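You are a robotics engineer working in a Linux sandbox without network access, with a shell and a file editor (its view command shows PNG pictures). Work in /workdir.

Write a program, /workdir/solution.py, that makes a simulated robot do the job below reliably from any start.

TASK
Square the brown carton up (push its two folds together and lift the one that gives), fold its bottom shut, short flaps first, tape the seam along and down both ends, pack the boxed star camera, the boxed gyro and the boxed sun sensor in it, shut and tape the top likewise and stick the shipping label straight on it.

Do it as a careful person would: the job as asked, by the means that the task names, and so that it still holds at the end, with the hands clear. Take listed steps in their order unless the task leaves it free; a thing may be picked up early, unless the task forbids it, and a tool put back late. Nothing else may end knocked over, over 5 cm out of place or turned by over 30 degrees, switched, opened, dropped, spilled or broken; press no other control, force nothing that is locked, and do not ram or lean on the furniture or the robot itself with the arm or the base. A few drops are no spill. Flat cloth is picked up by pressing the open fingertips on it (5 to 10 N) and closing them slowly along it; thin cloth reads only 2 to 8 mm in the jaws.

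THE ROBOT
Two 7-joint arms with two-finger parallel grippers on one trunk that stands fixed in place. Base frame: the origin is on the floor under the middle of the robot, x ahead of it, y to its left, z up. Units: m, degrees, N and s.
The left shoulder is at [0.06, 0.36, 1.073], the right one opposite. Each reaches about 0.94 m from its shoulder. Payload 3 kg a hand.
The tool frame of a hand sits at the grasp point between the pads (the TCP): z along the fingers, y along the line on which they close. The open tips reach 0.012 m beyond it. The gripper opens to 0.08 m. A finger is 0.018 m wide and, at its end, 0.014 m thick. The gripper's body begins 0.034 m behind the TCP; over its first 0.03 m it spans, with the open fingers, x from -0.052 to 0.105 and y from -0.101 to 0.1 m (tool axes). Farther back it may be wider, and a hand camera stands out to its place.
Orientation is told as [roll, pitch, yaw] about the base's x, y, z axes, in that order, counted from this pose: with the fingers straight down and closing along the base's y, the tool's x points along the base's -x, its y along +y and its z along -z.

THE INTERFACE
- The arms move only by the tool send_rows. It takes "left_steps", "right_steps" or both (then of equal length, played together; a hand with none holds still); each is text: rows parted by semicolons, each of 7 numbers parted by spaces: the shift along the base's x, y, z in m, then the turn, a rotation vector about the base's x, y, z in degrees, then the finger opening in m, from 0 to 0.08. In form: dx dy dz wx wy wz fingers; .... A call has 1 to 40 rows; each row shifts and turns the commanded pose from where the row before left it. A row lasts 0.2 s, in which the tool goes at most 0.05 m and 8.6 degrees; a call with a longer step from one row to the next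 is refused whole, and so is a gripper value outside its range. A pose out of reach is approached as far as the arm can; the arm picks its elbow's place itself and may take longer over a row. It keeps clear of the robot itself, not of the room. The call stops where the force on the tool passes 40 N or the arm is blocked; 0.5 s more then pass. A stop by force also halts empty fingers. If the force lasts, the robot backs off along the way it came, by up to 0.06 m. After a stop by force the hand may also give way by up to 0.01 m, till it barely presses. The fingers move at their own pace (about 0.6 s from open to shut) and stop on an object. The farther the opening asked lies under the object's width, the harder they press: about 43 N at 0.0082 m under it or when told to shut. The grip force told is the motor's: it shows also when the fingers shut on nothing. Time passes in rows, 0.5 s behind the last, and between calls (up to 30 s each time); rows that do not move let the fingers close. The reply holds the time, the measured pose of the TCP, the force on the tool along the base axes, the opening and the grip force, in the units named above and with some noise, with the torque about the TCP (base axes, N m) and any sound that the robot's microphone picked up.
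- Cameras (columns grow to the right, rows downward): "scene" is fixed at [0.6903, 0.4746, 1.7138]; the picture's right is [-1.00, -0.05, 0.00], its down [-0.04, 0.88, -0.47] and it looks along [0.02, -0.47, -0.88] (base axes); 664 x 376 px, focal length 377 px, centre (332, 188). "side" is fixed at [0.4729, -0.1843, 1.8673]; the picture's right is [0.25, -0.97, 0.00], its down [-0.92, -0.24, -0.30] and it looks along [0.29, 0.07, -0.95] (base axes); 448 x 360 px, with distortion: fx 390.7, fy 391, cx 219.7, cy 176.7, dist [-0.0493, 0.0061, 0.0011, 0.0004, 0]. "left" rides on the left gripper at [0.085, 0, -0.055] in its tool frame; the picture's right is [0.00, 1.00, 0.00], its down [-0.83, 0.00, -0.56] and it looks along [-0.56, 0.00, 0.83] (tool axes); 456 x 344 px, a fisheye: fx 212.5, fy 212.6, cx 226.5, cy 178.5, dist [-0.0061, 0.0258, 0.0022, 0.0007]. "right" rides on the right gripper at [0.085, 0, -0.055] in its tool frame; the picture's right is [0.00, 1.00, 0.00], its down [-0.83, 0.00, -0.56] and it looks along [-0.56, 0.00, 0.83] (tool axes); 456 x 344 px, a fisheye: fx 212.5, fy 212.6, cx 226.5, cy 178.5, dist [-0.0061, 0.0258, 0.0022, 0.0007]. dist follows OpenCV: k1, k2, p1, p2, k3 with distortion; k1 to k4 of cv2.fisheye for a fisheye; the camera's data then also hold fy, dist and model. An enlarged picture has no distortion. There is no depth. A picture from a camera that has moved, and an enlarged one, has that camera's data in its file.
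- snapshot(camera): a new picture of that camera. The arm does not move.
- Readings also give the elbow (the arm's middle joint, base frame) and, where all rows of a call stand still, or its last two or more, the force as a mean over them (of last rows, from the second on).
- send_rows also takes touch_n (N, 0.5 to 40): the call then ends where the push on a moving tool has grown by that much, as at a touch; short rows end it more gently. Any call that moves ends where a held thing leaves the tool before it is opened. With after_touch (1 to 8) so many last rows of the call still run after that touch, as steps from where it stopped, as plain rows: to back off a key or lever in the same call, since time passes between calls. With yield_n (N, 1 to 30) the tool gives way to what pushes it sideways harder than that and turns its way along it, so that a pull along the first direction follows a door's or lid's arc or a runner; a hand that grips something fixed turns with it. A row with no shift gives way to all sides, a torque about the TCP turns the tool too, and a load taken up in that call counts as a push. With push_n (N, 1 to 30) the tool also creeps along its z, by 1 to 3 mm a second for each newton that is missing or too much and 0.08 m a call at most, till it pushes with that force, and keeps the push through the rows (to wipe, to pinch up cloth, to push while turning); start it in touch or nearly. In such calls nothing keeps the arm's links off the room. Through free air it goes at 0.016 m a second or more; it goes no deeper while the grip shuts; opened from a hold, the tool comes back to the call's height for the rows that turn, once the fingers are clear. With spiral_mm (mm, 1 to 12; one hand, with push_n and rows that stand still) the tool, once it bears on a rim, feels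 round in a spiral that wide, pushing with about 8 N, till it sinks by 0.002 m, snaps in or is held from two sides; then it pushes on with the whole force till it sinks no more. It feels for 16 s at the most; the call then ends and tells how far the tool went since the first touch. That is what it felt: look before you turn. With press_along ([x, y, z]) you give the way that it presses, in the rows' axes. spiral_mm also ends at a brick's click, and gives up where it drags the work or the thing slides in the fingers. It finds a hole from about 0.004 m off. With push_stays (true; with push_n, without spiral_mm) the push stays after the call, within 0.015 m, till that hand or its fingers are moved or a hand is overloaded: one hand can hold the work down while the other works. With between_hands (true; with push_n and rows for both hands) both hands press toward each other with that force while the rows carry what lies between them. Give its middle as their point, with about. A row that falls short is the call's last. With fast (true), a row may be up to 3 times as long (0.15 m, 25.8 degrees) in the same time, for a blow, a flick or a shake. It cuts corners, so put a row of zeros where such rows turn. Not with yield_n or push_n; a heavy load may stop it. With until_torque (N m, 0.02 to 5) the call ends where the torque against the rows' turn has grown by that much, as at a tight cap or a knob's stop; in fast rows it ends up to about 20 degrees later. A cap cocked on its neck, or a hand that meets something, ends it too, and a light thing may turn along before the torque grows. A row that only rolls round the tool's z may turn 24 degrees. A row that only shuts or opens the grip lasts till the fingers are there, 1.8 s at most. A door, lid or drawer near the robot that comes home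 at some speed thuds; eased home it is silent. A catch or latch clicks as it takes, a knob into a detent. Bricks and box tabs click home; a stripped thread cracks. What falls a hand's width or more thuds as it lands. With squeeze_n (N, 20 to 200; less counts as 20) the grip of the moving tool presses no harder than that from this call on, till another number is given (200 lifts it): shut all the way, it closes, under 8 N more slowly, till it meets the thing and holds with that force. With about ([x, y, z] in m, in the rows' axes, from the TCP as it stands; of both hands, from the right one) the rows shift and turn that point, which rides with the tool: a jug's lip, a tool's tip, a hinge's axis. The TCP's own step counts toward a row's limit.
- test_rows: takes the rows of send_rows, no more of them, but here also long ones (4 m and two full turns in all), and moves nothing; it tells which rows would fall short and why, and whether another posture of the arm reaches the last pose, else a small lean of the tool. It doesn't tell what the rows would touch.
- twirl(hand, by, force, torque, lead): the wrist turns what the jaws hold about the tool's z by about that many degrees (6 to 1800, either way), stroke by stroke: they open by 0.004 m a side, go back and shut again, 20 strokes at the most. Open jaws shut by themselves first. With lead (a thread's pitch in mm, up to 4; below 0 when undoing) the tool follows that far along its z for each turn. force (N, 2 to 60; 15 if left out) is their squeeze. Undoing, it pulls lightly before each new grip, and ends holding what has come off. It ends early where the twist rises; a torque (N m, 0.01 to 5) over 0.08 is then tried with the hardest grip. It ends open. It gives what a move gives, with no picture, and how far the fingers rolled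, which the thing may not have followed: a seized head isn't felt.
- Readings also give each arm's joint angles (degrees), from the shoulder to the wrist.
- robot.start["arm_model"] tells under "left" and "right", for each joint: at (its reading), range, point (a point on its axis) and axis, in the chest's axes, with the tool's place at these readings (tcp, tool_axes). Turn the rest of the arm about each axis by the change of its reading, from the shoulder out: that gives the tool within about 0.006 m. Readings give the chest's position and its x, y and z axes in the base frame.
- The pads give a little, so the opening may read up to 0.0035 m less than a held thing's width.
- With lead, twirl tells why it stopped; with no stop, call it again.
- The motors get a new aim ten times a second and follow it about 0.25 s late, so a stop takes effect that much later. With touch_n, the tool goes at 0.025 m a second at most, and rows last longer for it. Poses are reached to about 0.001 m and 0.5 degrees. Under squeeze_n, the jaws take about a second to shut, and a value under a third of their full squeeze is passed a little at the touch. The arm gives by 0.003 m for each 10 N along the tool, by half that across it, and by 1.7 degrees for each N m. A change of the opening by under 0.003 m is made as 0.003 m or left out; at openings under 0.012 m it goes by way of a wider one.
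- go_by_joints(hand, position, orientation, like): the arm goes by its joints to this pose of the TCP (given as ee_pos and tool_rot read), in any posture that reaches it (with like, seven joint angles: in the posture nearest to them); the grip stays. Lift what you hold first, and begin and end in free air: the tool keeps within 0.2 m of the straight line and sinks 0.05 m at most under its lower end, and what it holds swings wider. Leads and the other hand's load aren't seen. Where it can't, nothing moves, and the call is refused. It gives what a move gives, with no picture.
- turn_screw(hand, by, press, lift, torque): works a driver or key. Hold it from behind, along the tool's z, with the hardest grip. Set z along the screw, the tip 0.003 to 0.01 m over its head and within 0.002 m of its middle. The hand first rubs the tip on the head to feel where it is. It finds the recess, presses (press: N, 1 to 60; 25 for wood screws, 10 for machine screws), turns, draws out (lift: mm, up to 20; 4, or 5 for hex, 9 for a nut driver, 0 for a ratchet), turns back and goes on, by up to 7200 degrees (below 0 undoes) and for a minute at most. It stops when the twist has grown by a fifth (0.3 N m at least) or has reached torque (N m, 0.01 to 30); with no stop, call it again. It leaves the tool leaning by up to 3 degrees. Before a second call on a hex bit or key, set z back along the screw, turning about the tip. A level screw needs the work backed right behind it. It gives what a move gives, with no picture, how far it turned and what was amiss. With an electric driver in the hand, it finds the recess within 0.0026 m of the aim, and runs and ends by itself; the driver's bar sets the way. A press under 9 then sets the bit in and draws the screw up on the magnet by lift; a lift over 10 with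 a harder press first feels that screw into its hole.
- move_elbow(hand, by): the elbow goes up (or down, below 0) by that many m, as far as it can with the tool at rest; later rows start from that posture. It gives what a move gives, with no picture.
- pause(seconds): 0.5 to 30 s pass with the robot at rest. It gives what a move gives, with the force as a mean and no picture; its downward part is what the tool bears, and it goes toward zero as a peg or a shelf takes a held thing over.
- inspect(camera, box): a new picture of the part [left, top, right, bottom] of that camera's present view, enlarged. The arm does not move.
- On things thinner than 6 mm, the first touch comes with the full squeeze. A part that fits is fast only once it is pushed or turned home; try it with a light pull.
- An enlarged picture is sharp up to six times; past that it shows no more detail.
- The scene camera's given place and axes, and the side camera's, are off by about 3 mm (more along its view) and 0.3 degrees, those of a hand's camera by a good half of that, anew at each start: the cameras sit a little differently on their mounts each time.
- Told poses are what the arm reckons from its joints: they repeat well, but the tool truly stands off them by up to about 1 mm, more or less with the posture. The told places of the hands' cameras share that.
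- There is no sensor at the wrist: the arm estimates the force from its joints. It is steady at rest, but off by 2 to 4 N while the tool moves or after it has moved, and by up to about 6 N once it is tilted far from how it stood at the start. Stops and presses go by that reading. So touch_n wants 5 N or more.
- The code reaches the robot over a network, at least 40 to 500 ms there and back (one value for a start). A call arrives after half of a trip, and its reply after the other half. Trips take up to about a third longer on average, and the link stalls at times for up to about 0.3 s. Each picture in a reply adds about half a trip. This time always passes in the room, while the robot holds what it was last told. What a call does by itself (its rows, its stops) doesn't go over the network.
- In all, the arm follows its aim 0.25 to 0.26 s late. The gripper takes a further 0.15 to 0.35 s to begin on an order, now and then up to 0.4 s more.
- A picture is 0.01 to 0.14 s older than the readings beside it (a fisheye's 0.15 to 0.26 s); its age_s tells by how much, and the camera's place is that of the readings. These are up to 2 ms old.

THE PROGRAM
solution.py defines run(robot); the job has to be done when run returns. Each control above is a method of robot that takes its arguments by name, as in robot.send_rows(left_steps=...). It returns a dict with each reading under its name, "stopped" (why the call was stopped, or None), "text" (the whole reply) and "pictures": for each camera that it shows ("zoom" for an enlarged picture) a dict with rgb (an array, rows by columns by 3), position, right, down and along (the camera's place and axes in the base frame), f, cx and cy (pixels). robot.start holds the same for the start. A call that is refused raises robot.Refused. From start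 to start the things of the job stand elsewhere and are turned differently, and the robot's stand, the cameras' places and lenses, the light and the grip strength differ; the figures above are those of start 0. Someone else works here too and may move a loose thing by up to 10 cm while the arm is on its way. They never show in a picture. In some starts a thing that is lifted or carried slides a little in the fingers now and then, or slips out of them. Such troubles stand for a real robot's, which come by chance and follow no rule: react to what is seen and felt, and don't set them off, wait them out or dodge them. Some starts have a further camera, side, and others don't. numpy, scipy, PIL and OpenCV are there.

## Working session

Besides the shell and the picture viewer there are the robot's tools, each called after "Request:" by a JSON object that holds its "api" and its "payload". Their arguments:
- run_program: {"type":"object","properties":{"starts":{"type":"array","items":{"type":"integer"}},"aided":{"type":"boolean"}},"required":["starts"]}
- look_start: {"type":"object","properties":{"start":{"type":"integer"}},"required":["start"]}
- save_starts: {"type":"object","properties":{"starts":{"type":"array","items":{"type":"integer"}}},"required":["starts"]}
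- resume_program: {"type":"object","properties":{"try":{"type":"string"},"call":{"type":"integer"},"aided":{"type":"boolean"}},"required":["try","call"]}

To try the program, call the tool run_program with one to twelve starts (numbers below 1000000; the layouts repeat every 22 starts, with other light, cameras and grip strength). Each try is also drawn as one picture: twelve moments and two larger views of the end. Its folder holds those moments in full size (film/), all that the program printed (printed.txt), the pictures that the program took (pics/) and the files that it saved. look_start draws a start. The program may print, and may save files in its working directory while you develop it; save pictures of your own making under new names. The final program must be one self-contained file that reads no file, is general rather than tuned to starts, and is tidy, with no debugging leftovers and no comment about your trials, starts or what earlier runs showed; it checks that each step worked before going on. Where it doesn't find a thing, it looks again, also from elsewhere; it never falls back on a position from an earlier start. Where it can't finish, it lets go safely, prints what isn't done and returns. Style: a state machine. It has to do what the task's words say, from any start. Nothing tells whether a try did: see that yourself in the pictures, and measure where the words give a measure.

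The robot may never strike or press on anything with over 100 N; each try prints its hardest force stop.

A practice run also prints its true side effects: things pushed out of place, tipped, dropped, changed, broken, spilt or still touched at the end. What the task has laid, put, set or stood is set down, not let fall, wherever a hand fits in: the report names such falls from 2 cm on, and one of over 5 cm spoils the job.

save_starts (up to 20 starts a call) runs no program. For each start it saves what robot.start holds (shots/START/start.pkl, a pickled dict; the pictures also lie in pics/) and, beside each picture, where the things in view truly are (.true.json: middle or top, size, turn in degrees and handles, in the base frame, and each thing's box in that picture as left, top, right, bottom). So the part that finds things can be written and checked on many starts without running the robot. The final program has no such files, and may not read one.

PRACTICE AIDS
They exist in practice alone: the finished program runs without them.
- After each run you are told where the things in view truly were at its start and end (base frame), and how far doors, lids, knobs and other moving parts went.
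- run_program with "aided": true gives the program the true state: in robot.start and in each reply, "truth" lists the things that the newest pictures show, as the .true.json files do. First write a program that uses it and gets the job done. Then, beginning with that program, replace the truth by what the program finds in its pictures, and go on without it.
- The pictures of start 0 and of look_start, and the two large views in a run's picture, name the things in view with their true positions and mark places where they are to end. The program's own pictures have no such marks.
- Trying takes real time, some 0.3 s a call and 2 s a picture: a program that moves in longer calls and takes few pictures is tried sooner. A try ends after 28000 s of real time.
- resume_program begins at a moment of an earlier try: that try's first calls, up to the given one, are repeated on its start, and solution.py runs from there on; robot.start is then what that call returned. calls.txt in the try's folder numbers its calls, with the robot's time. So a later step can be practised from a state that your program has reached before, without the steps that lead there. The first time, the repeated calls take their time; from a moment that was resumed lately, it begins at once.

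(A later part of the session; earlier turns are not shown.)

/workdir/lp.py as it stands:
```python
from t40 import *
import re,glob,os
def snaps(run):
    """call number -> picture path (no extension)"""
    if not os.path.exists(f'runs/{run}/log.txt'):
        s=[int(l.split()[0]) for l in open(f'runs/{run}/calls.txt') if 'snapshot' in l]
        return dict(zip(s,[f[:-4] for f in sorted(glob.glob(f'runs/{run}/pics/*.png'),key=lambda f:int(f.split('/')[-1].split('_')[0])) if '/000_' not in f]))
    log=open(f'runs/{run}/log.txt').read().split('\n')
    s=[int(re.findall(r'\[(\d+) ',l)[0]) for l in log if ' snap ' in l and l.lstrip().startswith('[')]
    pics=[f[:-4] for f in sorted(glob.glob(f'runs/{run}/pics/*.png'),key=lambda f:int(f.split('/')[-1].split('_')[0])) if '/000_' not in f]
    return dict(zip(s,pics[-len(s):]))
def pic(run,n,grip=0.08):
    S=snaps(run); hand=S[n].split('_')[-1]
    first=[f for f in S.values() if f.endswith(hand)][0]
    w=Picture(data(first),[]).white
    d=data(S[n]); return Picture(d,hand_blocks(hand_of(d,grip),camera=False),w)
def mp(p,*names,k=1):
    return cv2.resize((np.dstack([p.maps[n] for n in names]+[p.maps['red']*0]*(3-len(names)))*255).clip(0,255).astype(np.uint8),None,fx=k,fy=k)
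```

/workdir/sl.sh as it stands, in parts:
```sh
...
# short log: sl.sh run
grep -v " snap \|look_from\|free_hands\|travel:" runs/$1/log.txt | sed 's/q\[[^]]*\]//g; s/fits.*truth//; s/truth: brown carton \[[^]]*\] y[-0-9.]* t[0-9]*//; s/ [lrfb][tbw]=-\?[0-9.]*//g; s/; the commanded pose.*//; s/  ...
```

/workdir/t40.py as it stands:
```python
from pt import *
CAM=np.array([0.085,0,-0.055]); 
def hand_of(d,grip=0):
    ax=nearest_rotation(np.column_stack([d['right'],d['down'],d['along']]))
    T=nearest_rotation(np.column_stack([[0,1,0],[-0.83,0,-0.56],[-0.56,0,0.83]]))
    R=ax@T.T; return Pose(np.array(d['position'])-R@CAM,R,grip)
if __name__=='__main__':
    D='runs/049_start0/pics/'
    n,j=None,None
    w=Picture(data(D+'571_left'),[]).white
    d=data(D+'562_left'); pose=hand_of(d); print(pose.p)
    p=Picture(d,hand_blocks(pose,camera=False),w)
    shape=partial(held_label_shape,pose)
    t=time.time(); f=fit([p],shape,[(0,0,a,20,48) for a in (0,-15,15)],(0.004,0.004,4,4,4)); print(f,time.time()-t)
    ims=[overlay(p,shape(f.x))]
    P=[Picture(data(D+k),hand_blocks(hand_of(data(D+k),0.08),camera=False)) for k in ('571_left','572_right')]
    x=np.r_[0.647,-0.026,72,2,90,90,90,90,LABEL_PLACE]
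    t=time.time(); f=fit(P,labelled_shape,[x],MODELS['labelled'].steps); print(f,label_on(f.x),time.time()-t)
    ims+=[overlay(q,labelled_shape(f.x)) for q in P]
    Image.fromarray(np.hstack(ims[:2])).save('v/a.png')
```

View /workdir/runs/078_start453/film.png

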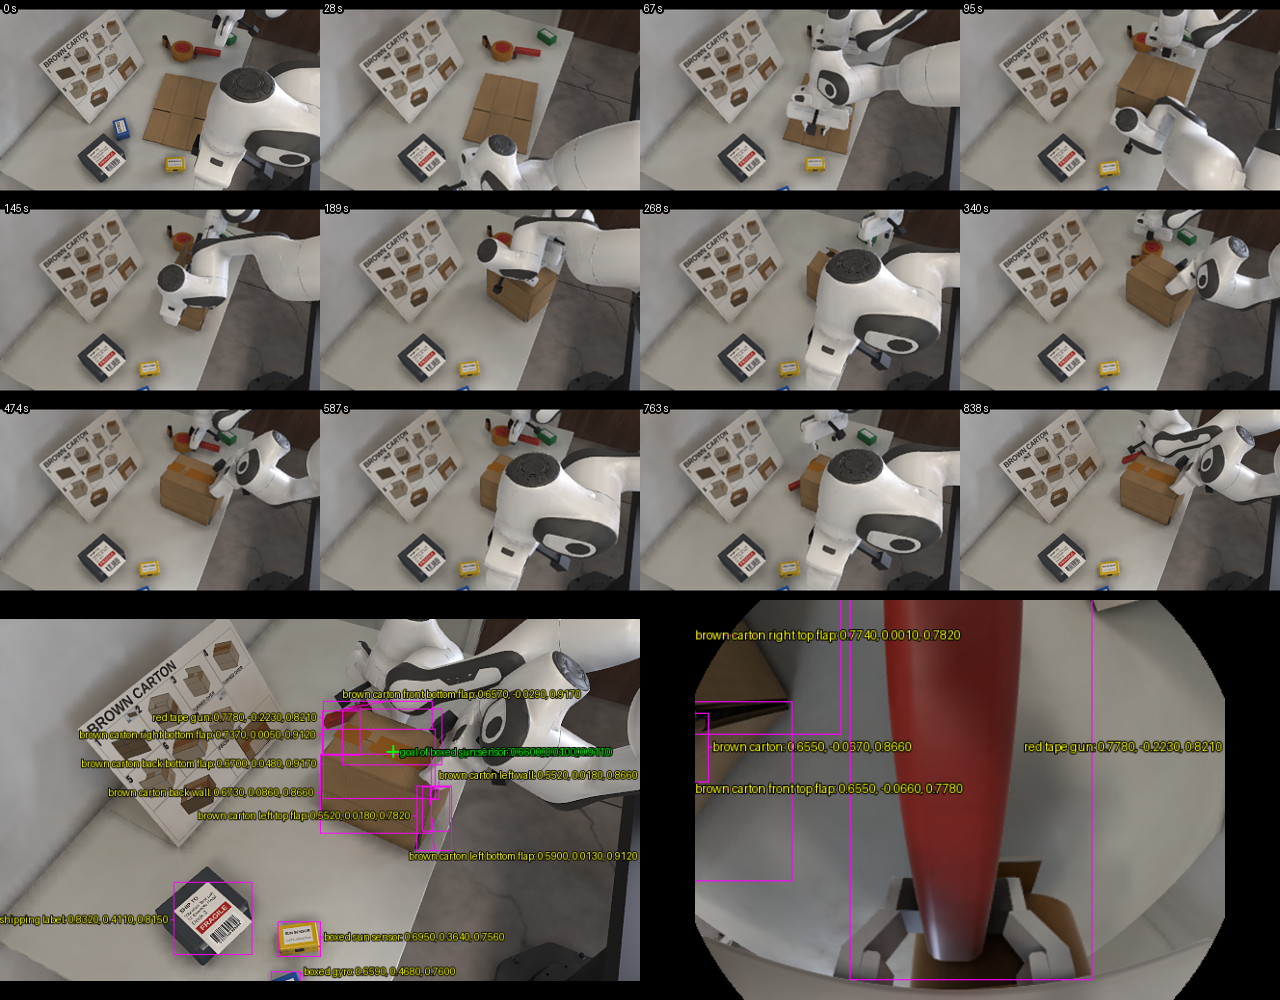

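```bash
cd /workdir; n=$(grep -n "^ \[225 " runs/078_start453/log.txt | head -1 | cut -d: -f1); tail -n +$n runs/078_start453/log.txt | grep -v "^ truth" | sed 's/ truth: $//; s/; the commanded pose.*//' | grep -v " snap \|free_hands\|find gyro\|find sun\|find star" | cut -c1-170 | head -150; sed -n '/def turn_for_taping/,/def spread_flaps/p' src/6_job.py
```

```text
    find tape gun: [ 0.8096 -0.3336  1.125   0.    ] fits [(0.98, 0.87)]
 [226 548s] take:1560 send | R [ 0.7727 -0.3505 0.8139] F[ 0 0 -1] g0.0498/0 q[-22 52 29 84 -30 51 15]
 [227 551s] take:1561 send | R [ 0.7728 -0.3502 0.7694] F[ 2 0 -1] g0.0498/0 q[-20 57 27 82 -30 48 16]
 [228 553s] take:1563 send | R [ 0.7724 -0.3504 0.7698] F[ 1 0 -2] g0.0218/41 q[-20 57 27 83 -30 48 16]
 [230 557s] raise_gun:1920 send | R [ 0.7636 -0.375 0.8534] F[ 2 -1 -6] g0.0218/41 q[-30 71 41 52 -3 90 2]
 [231 563s] travel:1471 send | R [ 0.8718 -0.1619 1.0796] F[ 2 -2 -6] g0.0218/42 q[-20 73 54 44 42 71 90]
    slip tape gun [0. 0. 0.]
 [233 567s] tape:1960 send | L [0.5834 0.0187 0.9334] F[-1 -1 10] g0.0488/0 q[ 34 17 -3 125 -50 16 73] | R [ 0.8753 -0.0631 1.0538] F[ 2 -2 -7] g0.0218/41 q[-3 83 55 24 3
 TEXT right hand out of reach, approached as far as the arm can: row 4 (row 4: the arm is stretched; short by 0.008 m and 0.0 degrees)
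tape: a pose is out of reach
STATE recover call 233 t=567 wall=733
 [238 578s] travel:1471 send | L [0.5502 0.4214 1.0942] F[ 2 -2 0] g0.0798/0 q[ 15 -11 -21 126 -4 64 -4]
 [239 585s] travel:1471 send | R [ 0.7725 -0.3522 0.8145] F[ 2 -1 -5] g0.0218/41 q[-19 51 25 85 -26 50 13]
    slip tape gun [0. 0. 0.]
 [241 587s] set_down:1585 send | R [ 0.773 -0.3504 0.809 ] F[ 2 -2 -6] g0.0218/41 q[-19 52 25 85 -26 48 14]
 [242 591s] set_down:1586 send | R [ 0.7731 -0.3506 0.7698] F[ 1 -1 -4] g0.0218/41 q[-18 56 23 84 -27 46 14]
 TEXT stopped in row 1 (right hand): the force on the tool changed by as much as was asked
 [243 593s] set_down:1589 send | R [ 0.7731 -0.3506 0.7698] F[ 1 -1 0] g0.0499/0 q[-18 56 23 84 -27 46 14]
 [244 594s] put_on_table:1598 send | R [ 0.7731 -0.3507 0.8594] F[ 2 -1 -2] g0.0499/0 q[-20 46 26 86 -23 52 12]
 [245 598s] look_from:1475 send | L [0.5789 0.2273 1.1389] F[ 1 -1 1] g0.0798/0 q[ 29 -8 -16 118 6 64 -58] | R [ 0.5784 -0.2003 1.139 ] F[ 3 -2 -2] g0.0799/0 q[-40 -10 52
    find bottom: [ 0.6643  0.0135 85.25    0.4062 90.     90.     90.     90.    ] fits [(0.98, 0.94)]
 [248 603s] look_from:1475 send | L [0.6697 0.2705 1.1009] F[0 0 0] g0.0798/0 q[ 25 11 -18 100 4 69 6] | R [ 0.6702 -0.2201 1.1005] F[ 1 0 -2] g0.0799/0 q[-32 19 51 97 -1
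    find tape gun: [ 0.8093 -0.3325  2.625   0.    ] fits [(0.42, 0.45), (0.86, 0.82)]
STATE set_right call 250 t=603 wall=783
STATE tape call 250 t=603 wall=783
 [251 608s] travel:1471 send | R [ 0.7935 -0.3509 0.9288] F[ 1 0 -2] g0.0499/0 q[-26 48 38 77 -30 65 13]
    find tape gun: [ 0.8104 -0.3334  1.6875  0.    ] fits [(0.98, 0.87)]
 [253 612s] travel:1471 send | L [0.5832 0.0197 1.0505] F[ 1 -1 -1] g0.0798/0 q[ 41 5 -7 124 -31 28 54]
 [254 614s] tape:1953 send | L [0.5838 0.02 0.9738] F[-1 0 -1] g0.0798/0 q[ 45 13 -13 126 -37 18 62]
 [255 618s] tape:1954 send | L [0.5838 0.02 0.9332] F[-4 0 10] g0.049/0 q[ 46 18 -15 126 -42 14 67]
    find tape gun: [ 0.8097 -0.3334  1.6875  0.    ] fits [(0.98, 0.87)]
 [257 621s] take:1560 send | R [ 0.7732 -0.3507 0.8144] F[ 0 0 -2] g0.0499/0 q[-26 54 34 84 -36 52 17]
 [258 624s] take:1561 send | R [ 0.7727 -0.3511 0.7693] F[ 1 -1 -2] g0.0499/0 q[-24 59 32 83 -37 49 18]
 [259 626s] take:1563 send | R [ 0.7729 -0.3512 0.7701] F[ 2 0 -2] g0.0218/41 q[-24 59 32 83 -37 49 18]
 [261 630s] raise_gun:1920 send | R [ 0.7651 -0.3754 0.8543] F[ 2 -2 -7] g0.0218/41 q[-32 73 45 51 -7 90 4]
 [262 636s] travel:1471 send | R [ 0.8702 -0.1634 1.0799] F[ 2 -2 -7] g0.0218/41 q[-22 73 57 47 40 69 90]
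    slip tape gun [0. 0. 0.]
 [264 640s] tape:1960 send | L [0.5841 0.0199 0.9331] F[-4 -1 11] g0.049/0 q[ 46 18 -15 126 -42 14 67] | R [ 0.8756 -0.0574 1.0522] F[ 3 -2 -7] g0.0218/41 q[-4 82 56 27 3
 TEXT right hand out of reach, approached as far as the arm can: row 5 (row 5: the arm is stretched; short by 0.028 m and 0.0 degrees)
tape: a pose is out of reach
STATE recover call 264 t=640 wall=832
 [269 652s] travel:1471 send | L [0.5492 0.4211 1.0951] F[ 0 -1 0] g0.0799/0 q[ 29 -12 -34 126 -8 64 -1]
 [270 658s] travel:1471 send | R [ 0.7724 -0.3514 0.8131] F[ 0 1 -6] g0.0218/42 q[-17 50 22 85 -22 49 11]
    slip tape gun [0. 0. 0.]
 [272 661s] set_down:1585 send | R [ 0.7735 -0.3507 0.8094] F[ 2 0 -6] g0.0218/41 q[-17 51 22 84 -22 49 11]
 [273 664s] set_down:1586 send | R [ 0.7737 -0.3505 0.7702] F[ 1 -1 -4] g0.0218/41 q[-16 56 22 83 -25 46 12]
 TEXT stopped in row 1 (right hand): the force on the tool changed by as much as was asked
 [274 666s] set_down:1589 send | R [ 0.7736 -0.3505 0.7701] F[ 1 -2 -2] g0.0499/0 q[-16 56 22 83 -25 46 12]
 [275 668s] put_on_table:1598 send | R [ 0.7737 -0.3516 0.8598] F[ 1 -1 -2] g0.0499/0 q[-18 46 24 86 -21 53 11]
 [276 671s] look_from:1475 send | L [0.5778 0.2267 1.1399] F[1 1 0] g0.0799/0 q[ 44 -9 -30 119 4 64 -56] | R [ 0.5779 -0.2002 1.139 ] F[ 3 0 -1] g0.0799/0 q[-37 -10 49 11
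    find bottom: [ 0.6653  0.014  85.1875  0.0312 90.     90.     90.     90.    ] fits [(0.98, 0.95)]
 [279 676s] look_from:1475 send | L [0.6702 0.2702 1.1001] F[ 0 -2 1] g0.0799/0 q[ 41 13 -36 100 8 69 3] | R [ 0.6702 -0.221 1.1 ] F[ 2 -1 -2] g0.0799/0 q[-30 18 49 98 -1
    find tape gun: [ 0.8107 -0.3326  2.25    0.    ] fits [(0.86, 0.83), (0.87, 0.83), (0.87, 0.82)]
STATE set_right call 281 t=676 wall=886
STATE tape call 281 t=676 wall=886
 [282 682s] travel:1471 send | R [ 0.7944 -0.3506 0.9288] F[ 2 -1 -2] g0.0499/0 q[-25 48 36 77 -29 65 13]
    find tape gun: [ 0.8108 -0.3328  2.1562  0.    ] fits [(0.98, 0.86)]
 [284 686s] travel:1471 send | L [0.5848 0.0219 1.0503] F[0 0 0] g0.0799/0 q[ 58 5 -25 124 -27 27 51]
 [285 688s] tape:1953 send | L [0.5843 0.0201 0.974 ] F[-2 -1 0] g0.0799/0 q[ 60 14 -28 127 -29 16 55]
 [286 692s] tape:1954 send | L [0.5843 0.0197 0.9335] F[-3 1 11] g0.0515/0 q[ 60 19 -29 127 -30 11 58]
    find tape gun: [ 0.8105 -0.3328  2.1562  0.    ] fits [(0.98, 0.86)]
 [288 695s] take:1560 send | R [ 0.7743 -0.3501 0.8141] F[ 1 -2 0] g0.0499/0 q[-24 54 31 84 -32 52 15]
 [289 698s] take:1561 send | R [ 0.7736 -0.3501 0.7701] F[ 2 -1 -1] g0.0499/0 q[-23 58 30 82 -34 49 16]
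 [290 700s] take:1563 send | R [ 0.7743 -0.3495 0.77 ] F[ 2 -1 0] g0.0218/41 q[-23 58 30 82 -34 49 16]
 [292 704s] raise_gun:1920 send | R [ 0.7579 -0.3743 0.8535] F[ 1 0 -5] g0.0218/41 q[-32 71 44 54 -6 90 3]
 [293 709s] travel:1471 send | R [ 0.8383 -0.195 1.0504] F[ 2 -2 -3] g0.0/32 q[-26 72 54 51 37 77 79]
 TEXT stopped in row 19 (right hand): the held thing left the tool
 [294 713s] tape:1958 send | L [0.5843 0.0195 0.9737] F[0 0 0] g0.0775/0 q[ 60 14 -28 127 -29 16 56]
tape: stopped in row 19 (right hand): the held thing left the tool
STATE recover call 294 t=713 wall=934
 [301 727s] look_from:1475 send | R [ 0.7198 -0.2503 1.0764] F[ 1 -2 -3] g0.015/0 q[-53 52 61 94 46 71 67]
 [302 730s] look_from:1475 go_b | R [ 0.6354 -0.2021 1.0759] F[ 1 -1 -1] g0.015/0 q[-32 18 41 102 26 75 7]
 [303 733s] look_from:1475 go_b | R [ 0.58 -0.25 1.1397] F[ 0 1 -2] g0.015/0 q[ 3 -8 6 119 10 65 -63]
 [304 736s] look_from:1475 send | L [0.5792 0.2274 1.1392] F[ 1 1 -1] g0.0775/0 q[ 61 -11 -46 119 0 63 -53] | R [ 0.5805 -0.1992 1.1398] F[ 2 -1 -2] g0.08/0 q[ 5 -6 9 117
 [305 739s] look_from:1477 go_b | L [0.5793 0.2269 1.1389] F[ 1 1 -1] g0.0775/0 q[ 8 -8 4 119 9 64 -60]
    find bottom: [ 0.6649  0.013  85.25    0.4062 90.     90.     90.     90.    ] fits [(0.98, 0.95)]
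 [308 744s] look_from:1475 send | L [0.6706 0.2702 1.0991] F[ 0 -1 -1] g0.0775/0 q[ 7 11 2 100 0 69 9] | R [ 0.6691 -0.2198 1.0996] F[ 0 0 -1] g0.08/0 q[ 6 12 8 98 -2 70 
    find_fallen tape gun: [   0.7874   -0.105  -121.8861    0.    ] fits [(0.85, 0.62, [0.787, -0.105, -121.886, 0.0]), (0.85, 0.61, [0.786, -0.104, -121.065, 0.0]), (0.7
STATE set_right call 310 t=744 wall=969
 [311 750s] travel:1471 send | L [0.5496 0.4196 1.1005] F[-1 0 -1] g0.0775/0 q[ -1 -11 -6 126 -1 64 -6]
 [312 753s] look_from:1475 send | R [ 0.7145 -0.2261 0.9793] F[ 1 -1 -1] g0.08/0 q[ -1 23 12 103 2 48 -50]
 [314 757s] look_from:1475 send | R [ 0.75 -0.0811 0.9789] F[ 2 -1 -1] g0.08/0 q[19 49 0 57 9 82 49]
    find_fallen tape gun: [   0.789    -0.1058 -123.5651    0.    ] fits [(0.89, 0.76, [0.789, -0.106, -123.565, 0.0]), (0.89, 0.76, [0.788, -0.106, -123.102, 0.0]), (0.6
 [316 763s] travel:1471 send | L [0.5497 0.4197 1.1004] F[0 0 0] g0.0775/0 q[ -1 -11 -6 126 -1 64 -6]
 [317 768s] travel:1471 send | R [ 0.7512 -0.1664 0.8682] F[ 1 0 -1] g0.0146/0 q[ 2 45 17 84 -15 53 -82]
 [318 769s] draw:2282 send | R [ 0.7518 -0.1656 0.8326] F[ 1 0 -2] g0.0146/0 q[ 3 48 16 84 -16 50 -81]
 [319 772s] draw:2283 send | R [ 0.752 -0.165 0.8101] F[ 1 -1 -1] g0.0146/0 q[ 3 50 16 84 -17 48 -80]
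 TEXT stopped in row 1 (right hand): the force on the tool changed by as much as was asked
 [320 775s] draw:2285 send | R [ 0.752 -0.2836 0.81 ] F[1 2 2] g0.0149/0 q[ -7 46 16 91 -16 44 -90]
 [321 776s] draw:2286 send | R [ 0.7518 -0.2861 0.8772] F[ 0 0 -1] g0.0146/0 q[ -8 40 17 92 -14 50 -91]
STATE set_right call 321 t=776 wall=1002
 [322 778s] travel:1471 send | L [0.5497 0.4196 1.1004] F[0 0 0] g0.0775/0 q[ -1 -11 -6 126 -1 64 -6]
 [323 781s] look_from:1475 send | R [ 0.7161 -0.347 0.9788] F[1 0 0] g0.0797/0 q[-14 22 15 104 3 50 -61]
 [325 786s] look_from:1475 send | R [ 0.7508 -0.2022 0.9785] F[ 1 0 -2] g0.0797/0 q[ 9 40 3 73 6 76 40]
    find_fallen tape gun: [   0.789    -0.2241 -122.2894    0.    ] fits [(0.88, 0.81, [0.789, -0.224, -122.289, 0.0]), (0.88, 0.81, [0.789, -0.224, -122.033, 0.0]), (0.5
STATE set_right call 326 t=786 wall=1014
STATE tape call 326 t=786 wall=1014
 [327 792s] travel:1471 send | R [ 0.8151 -0.1846 0.9293] F[ 2 0 -2] g0.0497/0 q[ 40 64 -52 57 47 77 119]
    find tape gun: [   0.7866   -0.2219 -122.2894    0.    ] fits [(0.95, 0.85)]
 [329 797s] travel:1471 send | L [0.5838 0.0201 1.0504] F[ 0 -1 1] g0.0775/0 q[ 14 5 21 124 -35 29 56]
 [330 798s] tape:1953 send | L [0.5842 0.0194 0.9742] F[ 0 -3 0] g0.0775/0 q[ 16 13 17 125 -49 22 69]
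 [331 803s] tape:1954 send | L [0.5839 0.0194 0.9335] F[-1 2 11] g0.0515/0 q[ 18 18 13 124 -58 19 77]
    find tape gun: [   0.7868   -0.2219 -122.2894    0.    ] fits [(0.95, 0.85)]
 [333 806s] take:1560 send | R [ 0.7922 -0.1819 0.8138] F[ 1 0 -1] g0.0497/0 q[ 44 69 -49 68 51 65 115]
 [334 809s] take:1561 send | R [ 0.7925 -0.181 0.7693] F[ 1 0 -1] g0.0497/0 q[ 42 73 -47 65 52 62 116]
 [335 812s] take:1563 send | R [ 0.7929 -0.1805 0.7696] F[3 0 2] g0.0218/41 q[ 42 73 -47 65 52 62 116]
 [337 814s] raise_gun:1920 send | R [ 0.7822 -0.1826 0.8019] F[ 1 0 -7] g0.0218/41 q[ 51 63 -46 86 57 38 109]
 TEXT right hand out of reach, approached as far as the arm can: row 5 (row 5: the arm would meet the other arm; short by 0.006 m and 3.0 degrees)
 [338 816s] tape:1958 send | L [0.584 0.0191 0.9335] F[ 0 1 11] g0.0515/0 q[ 18 18 13 124 -58 19 78]
 TEXT left hand out of reach, approached as far as the arm can: row 2 (row 2: the arm would meet the other arm; short by 0.003 m and 0.0 degrees)
tape: a pose is out of reach
STATE recover call 338 t=816 wall=1048
 TEXT left hand out of reach, approached as far as the arm can: row 3 (row 3: the arm would meet the other arm; short by 0.003 m and 0.0 degrees) / stopped in row 3 (left
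recover: stopped in row 3 (left hand): the arm was blocked (arm near the other arm)
STATE recover call 341 t=823 wall=1058
 TEXT left hand out of reach, approached as far as the arm can: row 1 (row 1: the arm would meet the other arm; short by 0.003 m and 0.0 degrees)
finish: a pose is out of reach
 TEXT left hand out of reach, approached as far as the arm can: row 1 (row 1: the arm would meet the other arm; short by 0.004 m and 0.0 degrees)
finish: a pose is out of reach
 TEXT left hand out of reach, approached as far as the arm can: row 1 (row 1: the arm would meet the other arm; short by 0.004 m and 0.0 degrees)
finish: a pose is out of reach
Not done: bottom, gyro, sun sensor, star camera, top, label
    def turn_for_taping(self):
        self.drag("right", False, vec(TAPE_X, self.tape_y, TAPE_TURN))
        return "fold_long_flaps"

    def fold_long_flaps(self):
        body, step = self.body, partial(long_flap_step, *self.rim())
        first = min(*self.carton[6:8], 0)
        tilt = 30 - 0.7 * first
        self.travel(both_shifted(step(first, 0.06, tilt, 0.03), up=0.07))
        body.move([step(first, 0.06, tilt, 0.015)], speed=0.12)
        inward = [step(first * 0.55, 0.06, 30 - 0.42 * first)]
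        inward += [step(angle, 0.05, 30 + max(0, angle - 15) / 6) for angle in (0, 15, 30, 45)]
        down = [step(angle, 0.05, 40) for angle in (60, 75, 90, 97)]
        body.move(inward + down, speed=0.05, dwell=25)
        body.move(down[::-1] + [step(45, 0.05, 40), step(30, 0.05, 40)], speed=0.08)
        self.carton[6:8] = 52
        self.see_carton()
        if min(self.carton[6:8]) < 38:
            raise Trouble("a long flap has sprung back")
        return "tape"

    def raise_gun(self, pose):
        """Pick the gun up and hold it ready for taping; tell how it has slipped on the way."""
        self.take_gun()
        arm = self.body.arms["right"]
        tipping_poses = [arm.drawn_in(at, arm.overreach(self.grasp.pose)) for at in tipping_up(self.grasp.place)]
        self.body.move(solo("right", *tipping_poses), speed=0.1, spin=25)
        self.travel({"right": pose})
        self.body.keep_posture("right", TAPE_POSTURE)
        slip = self.gun_slip()
        if slip is None or not is_small(slip, 0.004, 7):
            raise Trouble("the tape gun has slid in the fingers")
        return slip

    def tape(self):
        body, (top, M) = self.body, self.rim(SHUT)
        across, seam = M[:, 0], M[:, 1]

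        def beside_seam(up, out=0.0):
            return touching(top + across * (0.055 + out) + seam * 0.032 + UP * up, UP, leaning(across, -40), OPEN)

        def roll(hold, *stations, **how):
            poses = [making_up_for(taping_pose(top, M, *at), slip) for at in stations]
            body.move([{"left": hold, "right": pose} for pose in poses], **how)
            if body.pose("right").grip > 0.027:
                raise Trouble("the tape gun has caught on the carton")

        def dab_far_wall(up, first=-0.118):
            """Press briskly, as weak jaws yield to a slow push, and deeper each time until tape is heard to unroll."""
            for along in np.arange(first, -0.104, 0.004):
                roll(hold, (-0.131, up, 12), (along, up, 12), speed=0.1, dwell=1)
                if "rip" in body.heard:
                    break
            return along

        self.reach_for_gun()
        body.keep_posture("right", GUN_POSTURE)
        hold, shut = shutting(top, M, 90, 0.007), [shutting(top, M, angle) for angle in (38, 50, 58, 66, 74, 82, 90)]
        self.travel({"left": shifted(shutting(top, M, 45), UP * 0.08)})
        body.move(solo("left", shut[0]))
        body.move(solo("left", *shut, hold), speed=0.017, dwell=2)
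        try:
            slip = self.raise_gun(taping_pose(top - across * 0.16, M, -0.15, -0.01, 12))
        except Trouble:
            body.move(solo("left", *shut[::-1]), speed=0.03)
            raise
        roll(hold, (-0.147, -0.05, 12), (-0.136, -0.05, 12), speed=0.15)
        along = dab_far_wall(-0.05)
        for up in (-0.033, -0.016):
            roll(hold, (along + 0.002, up, 12), speed=0.05)
            if "rip" not in body.heard:
                along = dab_far_wall(up, along)
        roll(hold, (-0.127, -0.008, 12), (-0.127, 0.008, 12), (-0.117, 0.015, 12), speed=0.03)
        roll(hold, (-0.104, 0.014, 12), (-0.1, 0.003, 12), speed=0.02)
        roll(hold, (0, 0.003, 5), speed=0.05)
        body.move(solo("left", shifted(hold, UP * 0.045), shifted(hold, UP * 0.055 + across * 0.12),
                       beside_seam(0.05, 0.05), beside_seam(0.01)))
        hold = beside_seam(-0.009)
        roll(hold, (0, 0.003, 5), speed=0.02)
        roll(hold, (0.05, 0.002, -25), (0.085, 0.001, -55), (0.104, 0, -70), speed=0.08, spin=35)
        roll(hold, (0.114, 0.011, -74), (0.128, 0.008, -78), (0.135, -0.003, -82), (0.134, -0.014, -85), speed=0.03)
        roll(hold, (0.105, -0.014, -85), touch=6)
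        held = slipped(body.pose("right"), slip)
        wall = np.clip((held.p + held.R @ GUN_ROLLER - top) @ seam, 0.115, 0.124)
        roll(hold, (wall - 0.006, -0.014, -85), speed=0.02, dwell=1)
        roll(hold, (wall - 0.006, -0.055, -85), speed=0.03)
        roll(hold, (wall - 0.004, -0.055, -45), speed=0.1, spin=25)
        for angle in range(-35, -22, 4):
            roll(hold, (wall - 0.001, -0.055, angle), speed=0.05, dwell=1)
            if "snap" in body.heard:
                break
        roll(hold, (0.16, -0.048, -35), speed=0.06)
        body.move([{"left": beside_seam(0.03), "right": taping_pose(top - across * 0.14, M, 0.16, -0.03, -35)},
                   {"left": beside_seam(0.09, 0.15), "right": taping_pose(top - across * 0.17, M, 0.04, -0.03, -45)}],
                  speed=0.2)
        self.carton[4:8] = 90
        self.tapings[self.form] += 1
        return "put_gun_back"

    def put_gun_back(self):
        spot = self.gun_home if self.form == "top" else self.gun_rest
        if self.grasp or moved(self.places["tape gun"], spot):
            self.move_gun(spot)
        return "check_tape"

    def check_tape(self):
        top = self.rim(SHUT)[0]
        pictures = self.look_from({hand: looking(top + eye, top - UP * 0.03) for hand, eye in TAPE_EYES.items()})
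        pictures += self.see_carton()
        far_end, seam, near_end = taped_shares(pictures, *self.rim(SHUT))
        if seam < 0.65 or min(far_end, near_end) < 0.8 and self.tapings[self.form] < 3:
            return "tape"
        if min(far_end, near_end) < 0.8:
            print(f"The tape on the {self.form} may not reach down both ends.")
        self.tick_off(self.form)
        return "tip_over" if self.form == "bottom" else "take_label"

    def spread_flaps(self):
```

```bash
cd /workdir; cat > t85.py <<'E'
from lp import *
import sys
from PIL import Image
run=sys.argv[1]; S=snaps(run)
ims=[cv2.imread(S[int(n)]+'.png') for n in sys.argv[2:]]
for im,n in zip(ims,sys.argv[2:]): cv2.putText(im,n,(5,20),0,0.7,(0,255,255),2)
while len(ims)%3: ims.append(ims[0]*0)
cv2.imwrite('v/a.png',np.vstack([np.hstack(ims[i:i+3]) for i in range(0,len(ims),3)]))
E
python3 t85.py 078_start453 139 144 172 179 180 184; n=$(grep -n "^STATE tape" runs/078_start452/log.txt | head -1 | cut -d: -f1); tail -n +$n runs/078_start452/log.txt | grep -v "^ truth" | sed 's/ truth: $//; s/ q\[[^]]*\]//g; s/; the commanded pose.*//' | cut -c1-170 | sed -n 14,42p; grep "find bottom" runs/078_start452/log.txt runs/078_start453/log.txt | cut -c1-150 | head -14
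```

```text
 [104 202s] take:1564 snap right
 [105 205s] raise_gun:1920 send | R [ 0.7341 -0.3971 0.8531] F[ 1 2 -3] g0.0218/32
 [106 210s] travel:1471 send | R [ 0.7988 -0.2496 1.079 ] F[ 4 0 -4] g0.0218/32
 [107 210s] gun_slip:1626 snap right
    slip tape gun [0. 0. 0.]
 [108 213s] tape:1960 send | L [0.5698 0.003 0.9336] F[ 0 -2 10] g0.0512/0 | R [ 0.8404 -0.0931 1.0403] F[ 4 0 -2] g0.0218/32
 [109 214s] tape:1961 send | L [0.5697 0.003 0.9336] F[-1 -1 11] g0.0512/0 | R [ 0.8248 -0.0892 1.04 ] F[ 8 0 -2] g0.0218/32
 TEXT heard: rip
 [110 216s] tape:1963 send | L [0.5696 0.003 0.9336] F[-1 -1 10] g0.0512/0 | R [ 0.8236 -0.089 1.0572] F[ 8 -2 -3] g0.0221/32
 TEXT heard: rip
 [111 217s] tape:1963 send | L [0.5693 0.003 0.9336] F[-2 0 11] g0.0512/0 | R [ 0.8233 -0.0884 1.0742] F[ 8 -2 -5] g0.0221/32
 TEXT heard: rip
 [112 219s] tape:1966 send | L [0.5697 0.0029 0.9336] F[-1 -1 11] g0.0512/0 | R [ 0.823 -0.0871 1.1046] F[ 4 2 -2] g0.0218/32
 [113 221s] tape:1967 send | L [0.5697 0.0029 0.9336] F[-1 -1 10] g0.0512/0 | R [ 0.8066 -0.0804 1.0983] F[5 0 9] g0.0218/32
 TEXT heard: rip
 [114 224s] tape:1968 send | L [0.5696 0.0028 0.9335] F[-1 -1 10] g0.0512/0 | R [ 0.6922 -0.0389 1.1061] F[ 5 -1 10] g0.0218/32
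 TEXT heard: rip, rip
 [115 228s] tape:1969 send | L [0.6378 0.0468 0.9463] F[1 0 1] g0.0799/0
 TEXT heard: rip
 [116 230s] tape:1972 send | L [0.6377 0.0464 0.9337] F[-1 0 16] g0.0795/0 | R [ 0.6918 -0.0387 1.1059] F[3 1 9] g0.0218/32
 [117 235s] tape:1973 send | L [0.6377 0.0463 0.9337] F[-2 -1 17] g0.0795/0 | R [0.4 0.0656 1.0158] F[4 2 2] g0.0224/32
 TEXT heard: rip, rip, rip
 [118 239s] tape:1974 send | L [0.6379 0.0465 0.9337] F[-1 0 16] g0.0795/0 | R [0.3542 0.0825 0.9571] F[ 3 0 -2] g0.0218/32
 [119 241s] tape:1975 send | L [0.6382 0.0465 0.934 ] F[ 1 -1 2] g0.0795/0 | R [0.3626 0.0789 0.9574] F[ 4 2 -3] g0.0218/32
 TEXT heard: rip / stopped in row 1 (right hand): the force on the tool changed by as much as was asked
 [120 242s] tape:1978 send | L [0.6397 0.0467 0.9338] F[ 6 -3 15] g0.0795/0 | R [0.3663 0.0787 0.9565] F[-6 5 -2] g0.0218/32
 [121 244s] tape:1979 send | L [0.6399 0.0468 0.9338] F[ 5 -2 16] g0.0792/0 | R [0.3666 0.0791 0.9149] F[-4 4 -1] g0.0218/32
 TEXT heard: rip
 [122 246s] tape:1980 send | L [0.6399 0.0468 0.9338] F[ 6 -3 16] g0.0789/0 | R [0.4358 0.053 1.0168] F[ 4 2 -4] g0.0224/32
runs/078_start452/log.txt:    find bottom: [ 0.664   0.02    0.625  -0.4688  3.875   4.0625  4.125   0.9375] fits [(0.97, 0.82)] truth: 
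runs/078_start452/log.txt:    find bottom: [ 0.6671  0.019   1.625  -0.3438 90.     90.      5.875  -3.125 ] fits [(0.96, 0.82)] truth: 
runs/078_start452/log.txt:    find bottom: [ 0.6471 -0.0272 71.0625 -1.3125 90.     90.      3.8125 -2.5625] fits [(0.97, 0.81)] truth: 
runs/078_start452/log.txt:    find bottom: [ 0.6461 -0.0232 70.0625 -1.3125 90.     90.     54.625  61.375 ] fits [(0.98, 0.89)] truth: 
runs/078_start452/log.txt:    find bottom: [ 0.6544 -0.0212 73.0625 -1.2188 90.     90.     90.     90.    ] fits [(0.97, 0.91)] truth: 
runs/078_start453/log.txt:    find bottom: [ 0.664   0.023   0.     -2.      2.8125  5.0625  3.25    0.625 ] fits [(0.98, 0.84)] truth: 
runs/078_start453/log.txt:    find bottom: [ 0.664   0.0255  0.     -2.5    90.     90.      3.625  -2.375 ] fits [(0.97, 0.85)] truth: 
runs/078_start453/log.txt:    find bottom: [ 0.6508 -0.0281 71.0625 -2.6562 90.     90.     -0.5    -1.4375] fits [(0.98, 0.85)] truth: 
runs/078_start453/log.txt:    find bottom: [ 0.6509 -0.0201 69.875   0.1875 90.     90.     53.5    56.875 ] fits [(0.99, 0.92)] truth: 
runs/078_start453/log.txt:    find bottom: [ 0.6509 -0.0167 68.8125  0.3438 90.     90.     55.     58.    ] fits [(0.98, 0.93)] truth: 
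runs/078_start453/log.txt:    find bottom: [ 0.6648  0.0143 85.25   -0.2812 90.     90.     90.     90.    ] fits [(0.98, 0.94)] truth: 
runs/078_start453/log.txt:    find bottom: [ 0.6643  0.0135 85.75   -0.0938 90.     90.     90.     90.    ] fits [(0.98, 0.95)] truth: 
runs/078_start453/log.txt:    find bottom: [ 0.6643  0.0135 85.25    0.4062 90.     90.     90.     90.    ] fits [(0.98, 0.94)] truth: 
runs/078_start453/log.txt:    find bottom: [ 0.6653  0.014  85.1875  0.0312 90.     90.     90.     90.    ] fits [(0.98, 0.95)] truth: 
```

View /workdir/v/a.png

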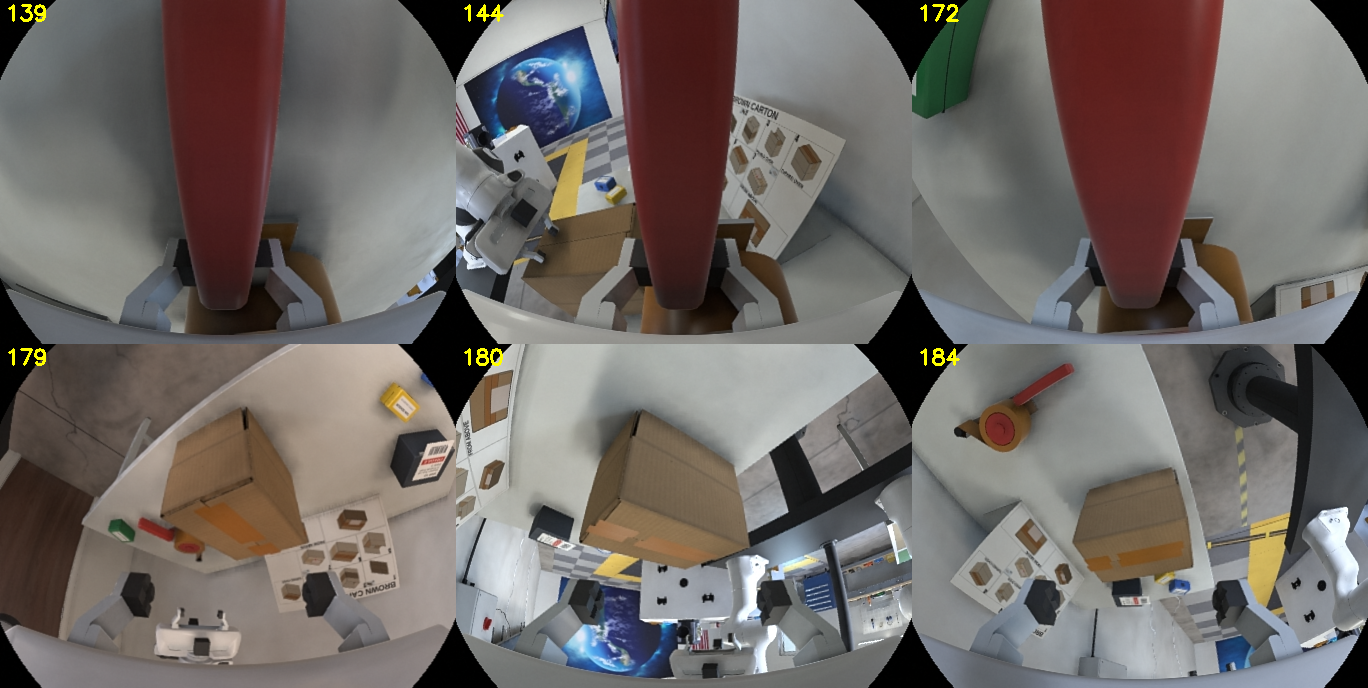

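```bash
cd /workdir; python3 t85.py 078_start453 88 92 135 131 195 139; sed -n '/def reach_for_gun/,/def move_gun/p' src/6_job.py; sed -n '/^def gun_grip/,/^def shutting/p' src/5_paths.py; grep -n "def gun_shape" -B32 -A22 src/3_things.py
```

```text
    def reach_for_gun(self):
        for _ in range(3):
            above = shifted(gun_grip(self.places["tape gun"], 0.05), vec(0.02, 0, 0.16))
            self.travel({"right": self.body.arms["right"].drawn_in(above, 0.006)})
            if self.still_there("tape gun", self.body.look("right")):
                return
        raise Trouble("the tape gun keeps moving")

    def take_gun(self):
        if not self.still_there("tape gun", self.body.look("right")):
            raise Trouble("the tape gun has been moved")
        x = self.places["tape gun"]
        pose = gun_grip(x, 0.05)
        self.gun_home = self.gun_places()[0]
        picture = self.take("tape gun", "right", [shifted(pose, UP * 0.045), pose], pose, 0.022)
        self.handle = Outline(picture, pose, "red", gun_blocks(x)[0])

    def move_gun(self, spot):
def gun_grip(x, grip):
    origin, M = placed(x)
    return Pose(origin + M @ GUN_GRIP, leaning(-M[:, 0]), grip)


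def tipping_up(x):
    """The poses that tip the gun up while the table bears its nose: lifted level, it may swing in the jaws."""
    (origin, M), grip = gun_frame(x), gun_grip(x, 0.0)
    corner = origin + M @ GUN_CORNER
    turns = [M @ rot_y(22 * share) @ rot_x(38 * share) @ M.T for share in (0.25, 0.5, 0.75, 1)]
    return [Pose(corner + turn @ (grip.p - corner), turn @ grip.R, 0.0) for turn in turns]


def taping_pose(top, M, along, up, angle):
    """The gun's roller at this place on the seam's plane, with the gun's nose swung forward by the angle."""
    nose, side = M[:, 1] * sin(angle) - UP * cos(angle), -M[:, 1] * cos(angle) - UP * sin(angle)
    R = np.column_stack([-nose, side, np.cross(-nose, side)])
    return Pose(top + M[:, 1] * along + UP * up - R @ GUN_ROLLER, R, 0.0)


def box_grip(name, x, toward, lean, overhang, grip):
    """The fingers on a box's sides near its top, with its middle behind them by the overhang."""
    return Pose(placed(x, x[4] + box_size(name, x)[2] - 0.006)[0] + toward * overhang, leaning(toward, lean), grip)


class BoxGrip(namedtuple("BoxGrip", "hand turn lean overhang roll")):
    """A way to hold a box: the hand's turn against the box's length, its lean, and its place along the box.

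    A hand that is rolled toward one finger reaches farther.
    """

    def width(self, name, x):
        return box_size(name, x)[0 if self.turn % 180 else 1]

    def pose(self, name, x):
        toward, opening = rot_z(x[2] + self.turn)[:, 0], min(self.width(name, x) + 0.022, OPEN)
        level = rolled(box_grip(name, x, toward, self.lean, self.overhang, opening), self.roll)
        middle, M, _ = box_blocks(name, x)[0]
        tilt = M @ rot_z(-x[2])
        return Pose(middle + tilt @ (level.p - middle), tilt @ level.R, opening)

    def way(self, name, x):
        """The poses on the way down to the box. Where it barely fits, one finger goes first and nudges it."""
        pose = self.pose(name, x)
        if pose.grip - self.width(name, x) > 0.008:
            return [shifted(pose, box_blocks(name, x)[0].R[:, 2] * 0.045), pose]
        across = pose.R[:, 1]
        first = shifted(rolled(pose, 11), UP * 0.018 - across * 0.003)
        return [shifted(first, UP * 0.03 - across * 0.005), shifted(first, across * -0.005),
                shifted(first, across * 0.005), shifted(pose, UP * 0.01 + across * 0.005),
                shifted(pose, across * 0.0025)]

    def unease(self, name, x):
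        return abs(self.lean) / 30 + abs(self.overhang) * 40 + abs(self.roll) / 7 + 3 * (self.width(name, x) > 0.072)


def rolled(pose, angle):
    """The pose tipped so that the finger on the positive side is the higher one."""
    turn = Rotation.from_rotvec(np.cross(pose.R[:, 1], UP) * angle, degrees=True).as_matrix()
    return pose._replace(R=turn @ pose.R)


def packing_grips(name):
    way = PACKING[name]
    return [BoxGrip(hand, turn + 90 * way.long_grip, way.lean, way.overhang, 0) for hand in HANDS for turn in (0, 180)]


def moving_grips(name, x):
    length, width, _ = box_size(name, x)
    spans = {0: length, 180: length, **({90: width, 270: width} if length < OPEN else {})}
    return [BoxGrip(hand, turn, lean, side * (span / 2 - 0.012), roll) for hand in HANDS for turn, span in spans.items()
            for lean in range(-50, 51, 10) for side in (-1, 0, 1)
            for roll in ((0,) if turn % 180 or lean else (0, -15, 15))]


def tumbling_grips(name, x):
    """Grips on a top edge of a box that is on its side or end, each with what it becomes once the box is tipped on.

    A box goes from its side to its end, and from its end to lying flat.
    """
    length, width, height = box_size(name, x)
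    turns, span = ((0, 180), length) if x[3] == ON_SIDE else ((90, 270), width)
    return {BoxGrip(hand, turn, lean, side * (0.006 - span / 2), 0):
            BoxGrip(hand, 0, lean - 90 * side, side * (height / 2 - 0.006), 0)
            for hand in HANDS for turn in turns for side, lean in ((1, 55), (-1, -35))}


def gun_top(x):
    """The middle of the roll's upper face, or the highest point of its rim."""
    origin, M = gun_frame(x)
    return origin + M @ (GUN_HUB + UP * 0.028) + UP * (0.054 if x[3] >= ON_ROLL else 0.028)


def toppled(x):
    """Where a gun that stands on edge will lie once it has fallen on its side plate."""
    origin, M = gun_frame(x)
    return vec(*(x[:2] - M[:2, 2] * 0.075), heading(M[:, 0] - M[:, 2] * M[2, 0]), FLAT)


def handle_end(x, side, lean):
    """The fingers on the end of the gun's handle, with the camera toward its nose if the side is positive."""
    origin, M = gun_frame(x)
    return Pose(origin + M @ HANDLE_END - UP * 0.004, leaning(M[:, 0] * side, lean), 0.05)


def laying_down(x, side):
    """The poses that set a gun that hangs from its handle's end on its nose, and lower it until it lies flat at x."""
    origin, M = gun_frame(x)
    down = [Pose(origin + M @ (GUN_NOSE + AHEAD * slope / 4000 + rot_y(slope) @ (HANDLE_END - GUN_NOSE)),
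                 leaning(M[:, 0] * side, side * 0.6 * slope), 0.0) for slope in range(75, -1, -15)]
    above = shifted(down[0], UP * 0.05)
    return [Pose(above.p, leaning(M[:, 0] * side), 0.0), above, *down]


def pinching(tip, ahead, pitch, grip):
    """The fingers one above the other with their tips at this place, in a plane that slopes down ahead by the pitch.

    They come from the side within that plane, which keeps the wrist bent.
    """
    R = axes_from(ahead * cos(pitch) - UP * sin(pitch), UP) @ rot_y(PINCH_SWING)
    return Pose(tip - R[:, 2] * 0.012, R, grip)


def peeling(feeder, back, up, grip, pitch=36):
    """The fingers at the label's end that stands out from the feeder."""
    middle, M = placed(feeder, FEEDER_TOP)
    return pinching(middle - M[:, 0] * (0.019 + back) + UP * up, M[:, 0], pitch, grip)


def laying(x, slope, pitch, up=0.0, grip=0.0, back=0.0):
    """The hand that holds the label's near end while the rest slopes down to where it will lie at x."""
    middle, M = placed(x, LABEL_HEIGHT + up)
    ahead = M[:, 0]
    crease = middle + (ahead * 1.5 + (UP * sin(slope) - ahead * cos(slope)) * 2) * LABEL_THIRD
    return pinching(crease + (UP * sin(pitch) - ahead * cos(pitch)) * (PINCH_TO_CREASE + back), ahead, pitch, grip)


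def held_label_shape(pose, x):
    """The label's two free thirds. x: its slip in the fingers, and how far each third bends up from their plane."""
    held = slipped(pose, x[:3])
    across, up, ahead = (held.R @ rot_y(-PINCH_SWING)).T
    edge = held.p + held.R[:, 2] * 0.012 + ahead * PINCH_TO_CREASE + np.outer((-1, 1), across * LABEL_HALF_WIDTH)
    parts = []
    for bend in x[3:]:
        before, edge = edge, edge + (ahead * cos(bend) + up * sin(bend)) * LABEL_THIRD
        parts.append(("paper", np.vstack([before, edge])))
    return parts


def pressing(x, along, up, lean=0):
    """Both fingertips over the label that lies at x."""
    middle, M = placed(x, LABEL_HEIGHT + up)
    return touching(middle + M[:, 0] * along, UP, leaning(M[:, 0], lean), 0.03)


def low_points(steps):
    points = hand_points([pose for step in steps for pose in step.values()])
    return points[points[:, 2] < TABLE + 0.11]


def tipping_room(form, x):
    tip = tipping(form, x, x[1])
    steps = [tipping_step(tip, share, gap) for share in (0, 1) for gap in (0, 0.02)]
    return np.vstack([low_points(steps), turning_room(x)])


def squaring_room(work_y):
    """Points that the hands and the carton pass close over the table while it is squared up at this place."""
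    x = vec(WORK_X, work_y, 0, 2)
    return np.vstack([low_points(squaring_steps(x, work_y, SLIDING[2:] + OPENING + EASING, 1)), skin(tube_blocks(x)),
                      tipping_room("lying", x + (0, 0, 0, 80))])


def upending_room(upend_y):
    return tipping_room("on end", vec(WORK_X, upend_y, 0))


def turning_room(x):
    return np.vstack([placed(x)[0] + CIRCLE * radius + UP * 0.03 for radius in (0.03, 0.06, 0.09, 0.12, 0.145)])


def sliding_room(x, work_y):
    carton = [tube_blocks(x + (vec(WORK_X, work_y, 0, x[3]) - x) * share)[0] for share in (0, 0.5)]
    return np.vstack([low_points(squaring_steps(x, work_y, SLIDING[:3], 3) + [squaring_step(x, work_y, SLIDING[0])]),
                      skin(carton)])
40-
41-def box_blocks(name, x):
42-    half = box_size(name, x) / 2
43-    middle, M = placed(x, x[4] + half[2])
44-    return [Block(middle, M @ rot_y(x[5]) @ rot_x(x[6]), half)]
45-
46-
47-def box_shape(name, x):
48-    return [(BOXES[name].colour, corners(box_blocks(name, x)[0]))]
49-
50-
51-def gun_frame(x):
52-    """Origin and axes of the gun, which has its nose toward x and its side plate at z = 0. x: middle, turn, stance."""
53-    stance, height = GUN_STANCES[int(x[3])]
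54-    middle, M = placed(x, TABLE + height)
55-    return middle - M @ stance @ UP * 0.028, M @ stance
56-
57-
58-def gun_blocks(x):
59-    return [block(*gun_frame(x), *span) for span in (
60-        ((-0.153, -0.028, 0.013), (-0.026, -0.006, 0.045)), ((-0.002, -0.046, 0), (0.074, 0.063, 0.056)),
61-        ((-0.018, -0.03, 0), (0.09, 0.047, 0.056)), ((-0.04, -0.063, 0), (0.154, -0.005, 0.056)))]
62-
63-
64-def gun_blade(x):
65-    return [block(*gun_frame(x), (0.11, -0.063, 0), (0.154, -0.025, 0.056))]
66-
67-
68-def prism(frame, outline, *heights):
69-    return frame[0] + np.vstack([outline + UP * z for z in heights]) @ frame[1].T
70-
71-
72:def gun_shape(x):
73-    frame = gun_frame(x)
74-    return [("red", corners(gun_blocks(x)[0])), (None, prism(frame, GUN_HUB + CIRCLE * 0.054, 0.005, 0.053)),
75-            ("red", prism(frame, GUN_HUB + CIRCLE * 0.037, 0.056))]
76-
77-
78-def fallen_gun_shape(x):
79-    frame, (handle, (_, roll), hub) = gun_frame(x), gun_shape(x)
80-    plate = np.array([(-0.038, 0.026, 0), (0.065, 0.024, 0), (0.148, -0.048, 0), (0.14, -0.054, 0),
81-                      (-0.038, -0.028, 0)])
82-    tape = np.array([(0.083, 0.035, 0), (0.131, -0.055, 0)])
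83-    return Solid([handle, hub, ("card", roll), ("red", prism(frame, GUN_HUB + CIRCLE * 0.037, 0.004)),
84-                  (None, prism(frame, plate, -0.002)), ("card", prism(frame, tape, 0.005, 0.053)),
85-                  ("card", prism(frame, vec(0.141, -0.049, 0) + CIRCLE[::3] * 0.012, 0.005, 0.053))])
86-
87-
88-def label_corners(origin, M):
89-    """The flat label, with its barcode end toward -x of these axes."""
90-    half = vec(1.5 * LABEL_THIRD, LABEL_HALF_WIDTH, 0)
91-    return corners(block(origin, M, -half, half))
92-
93-
94-def feeder_blocks(x):
```

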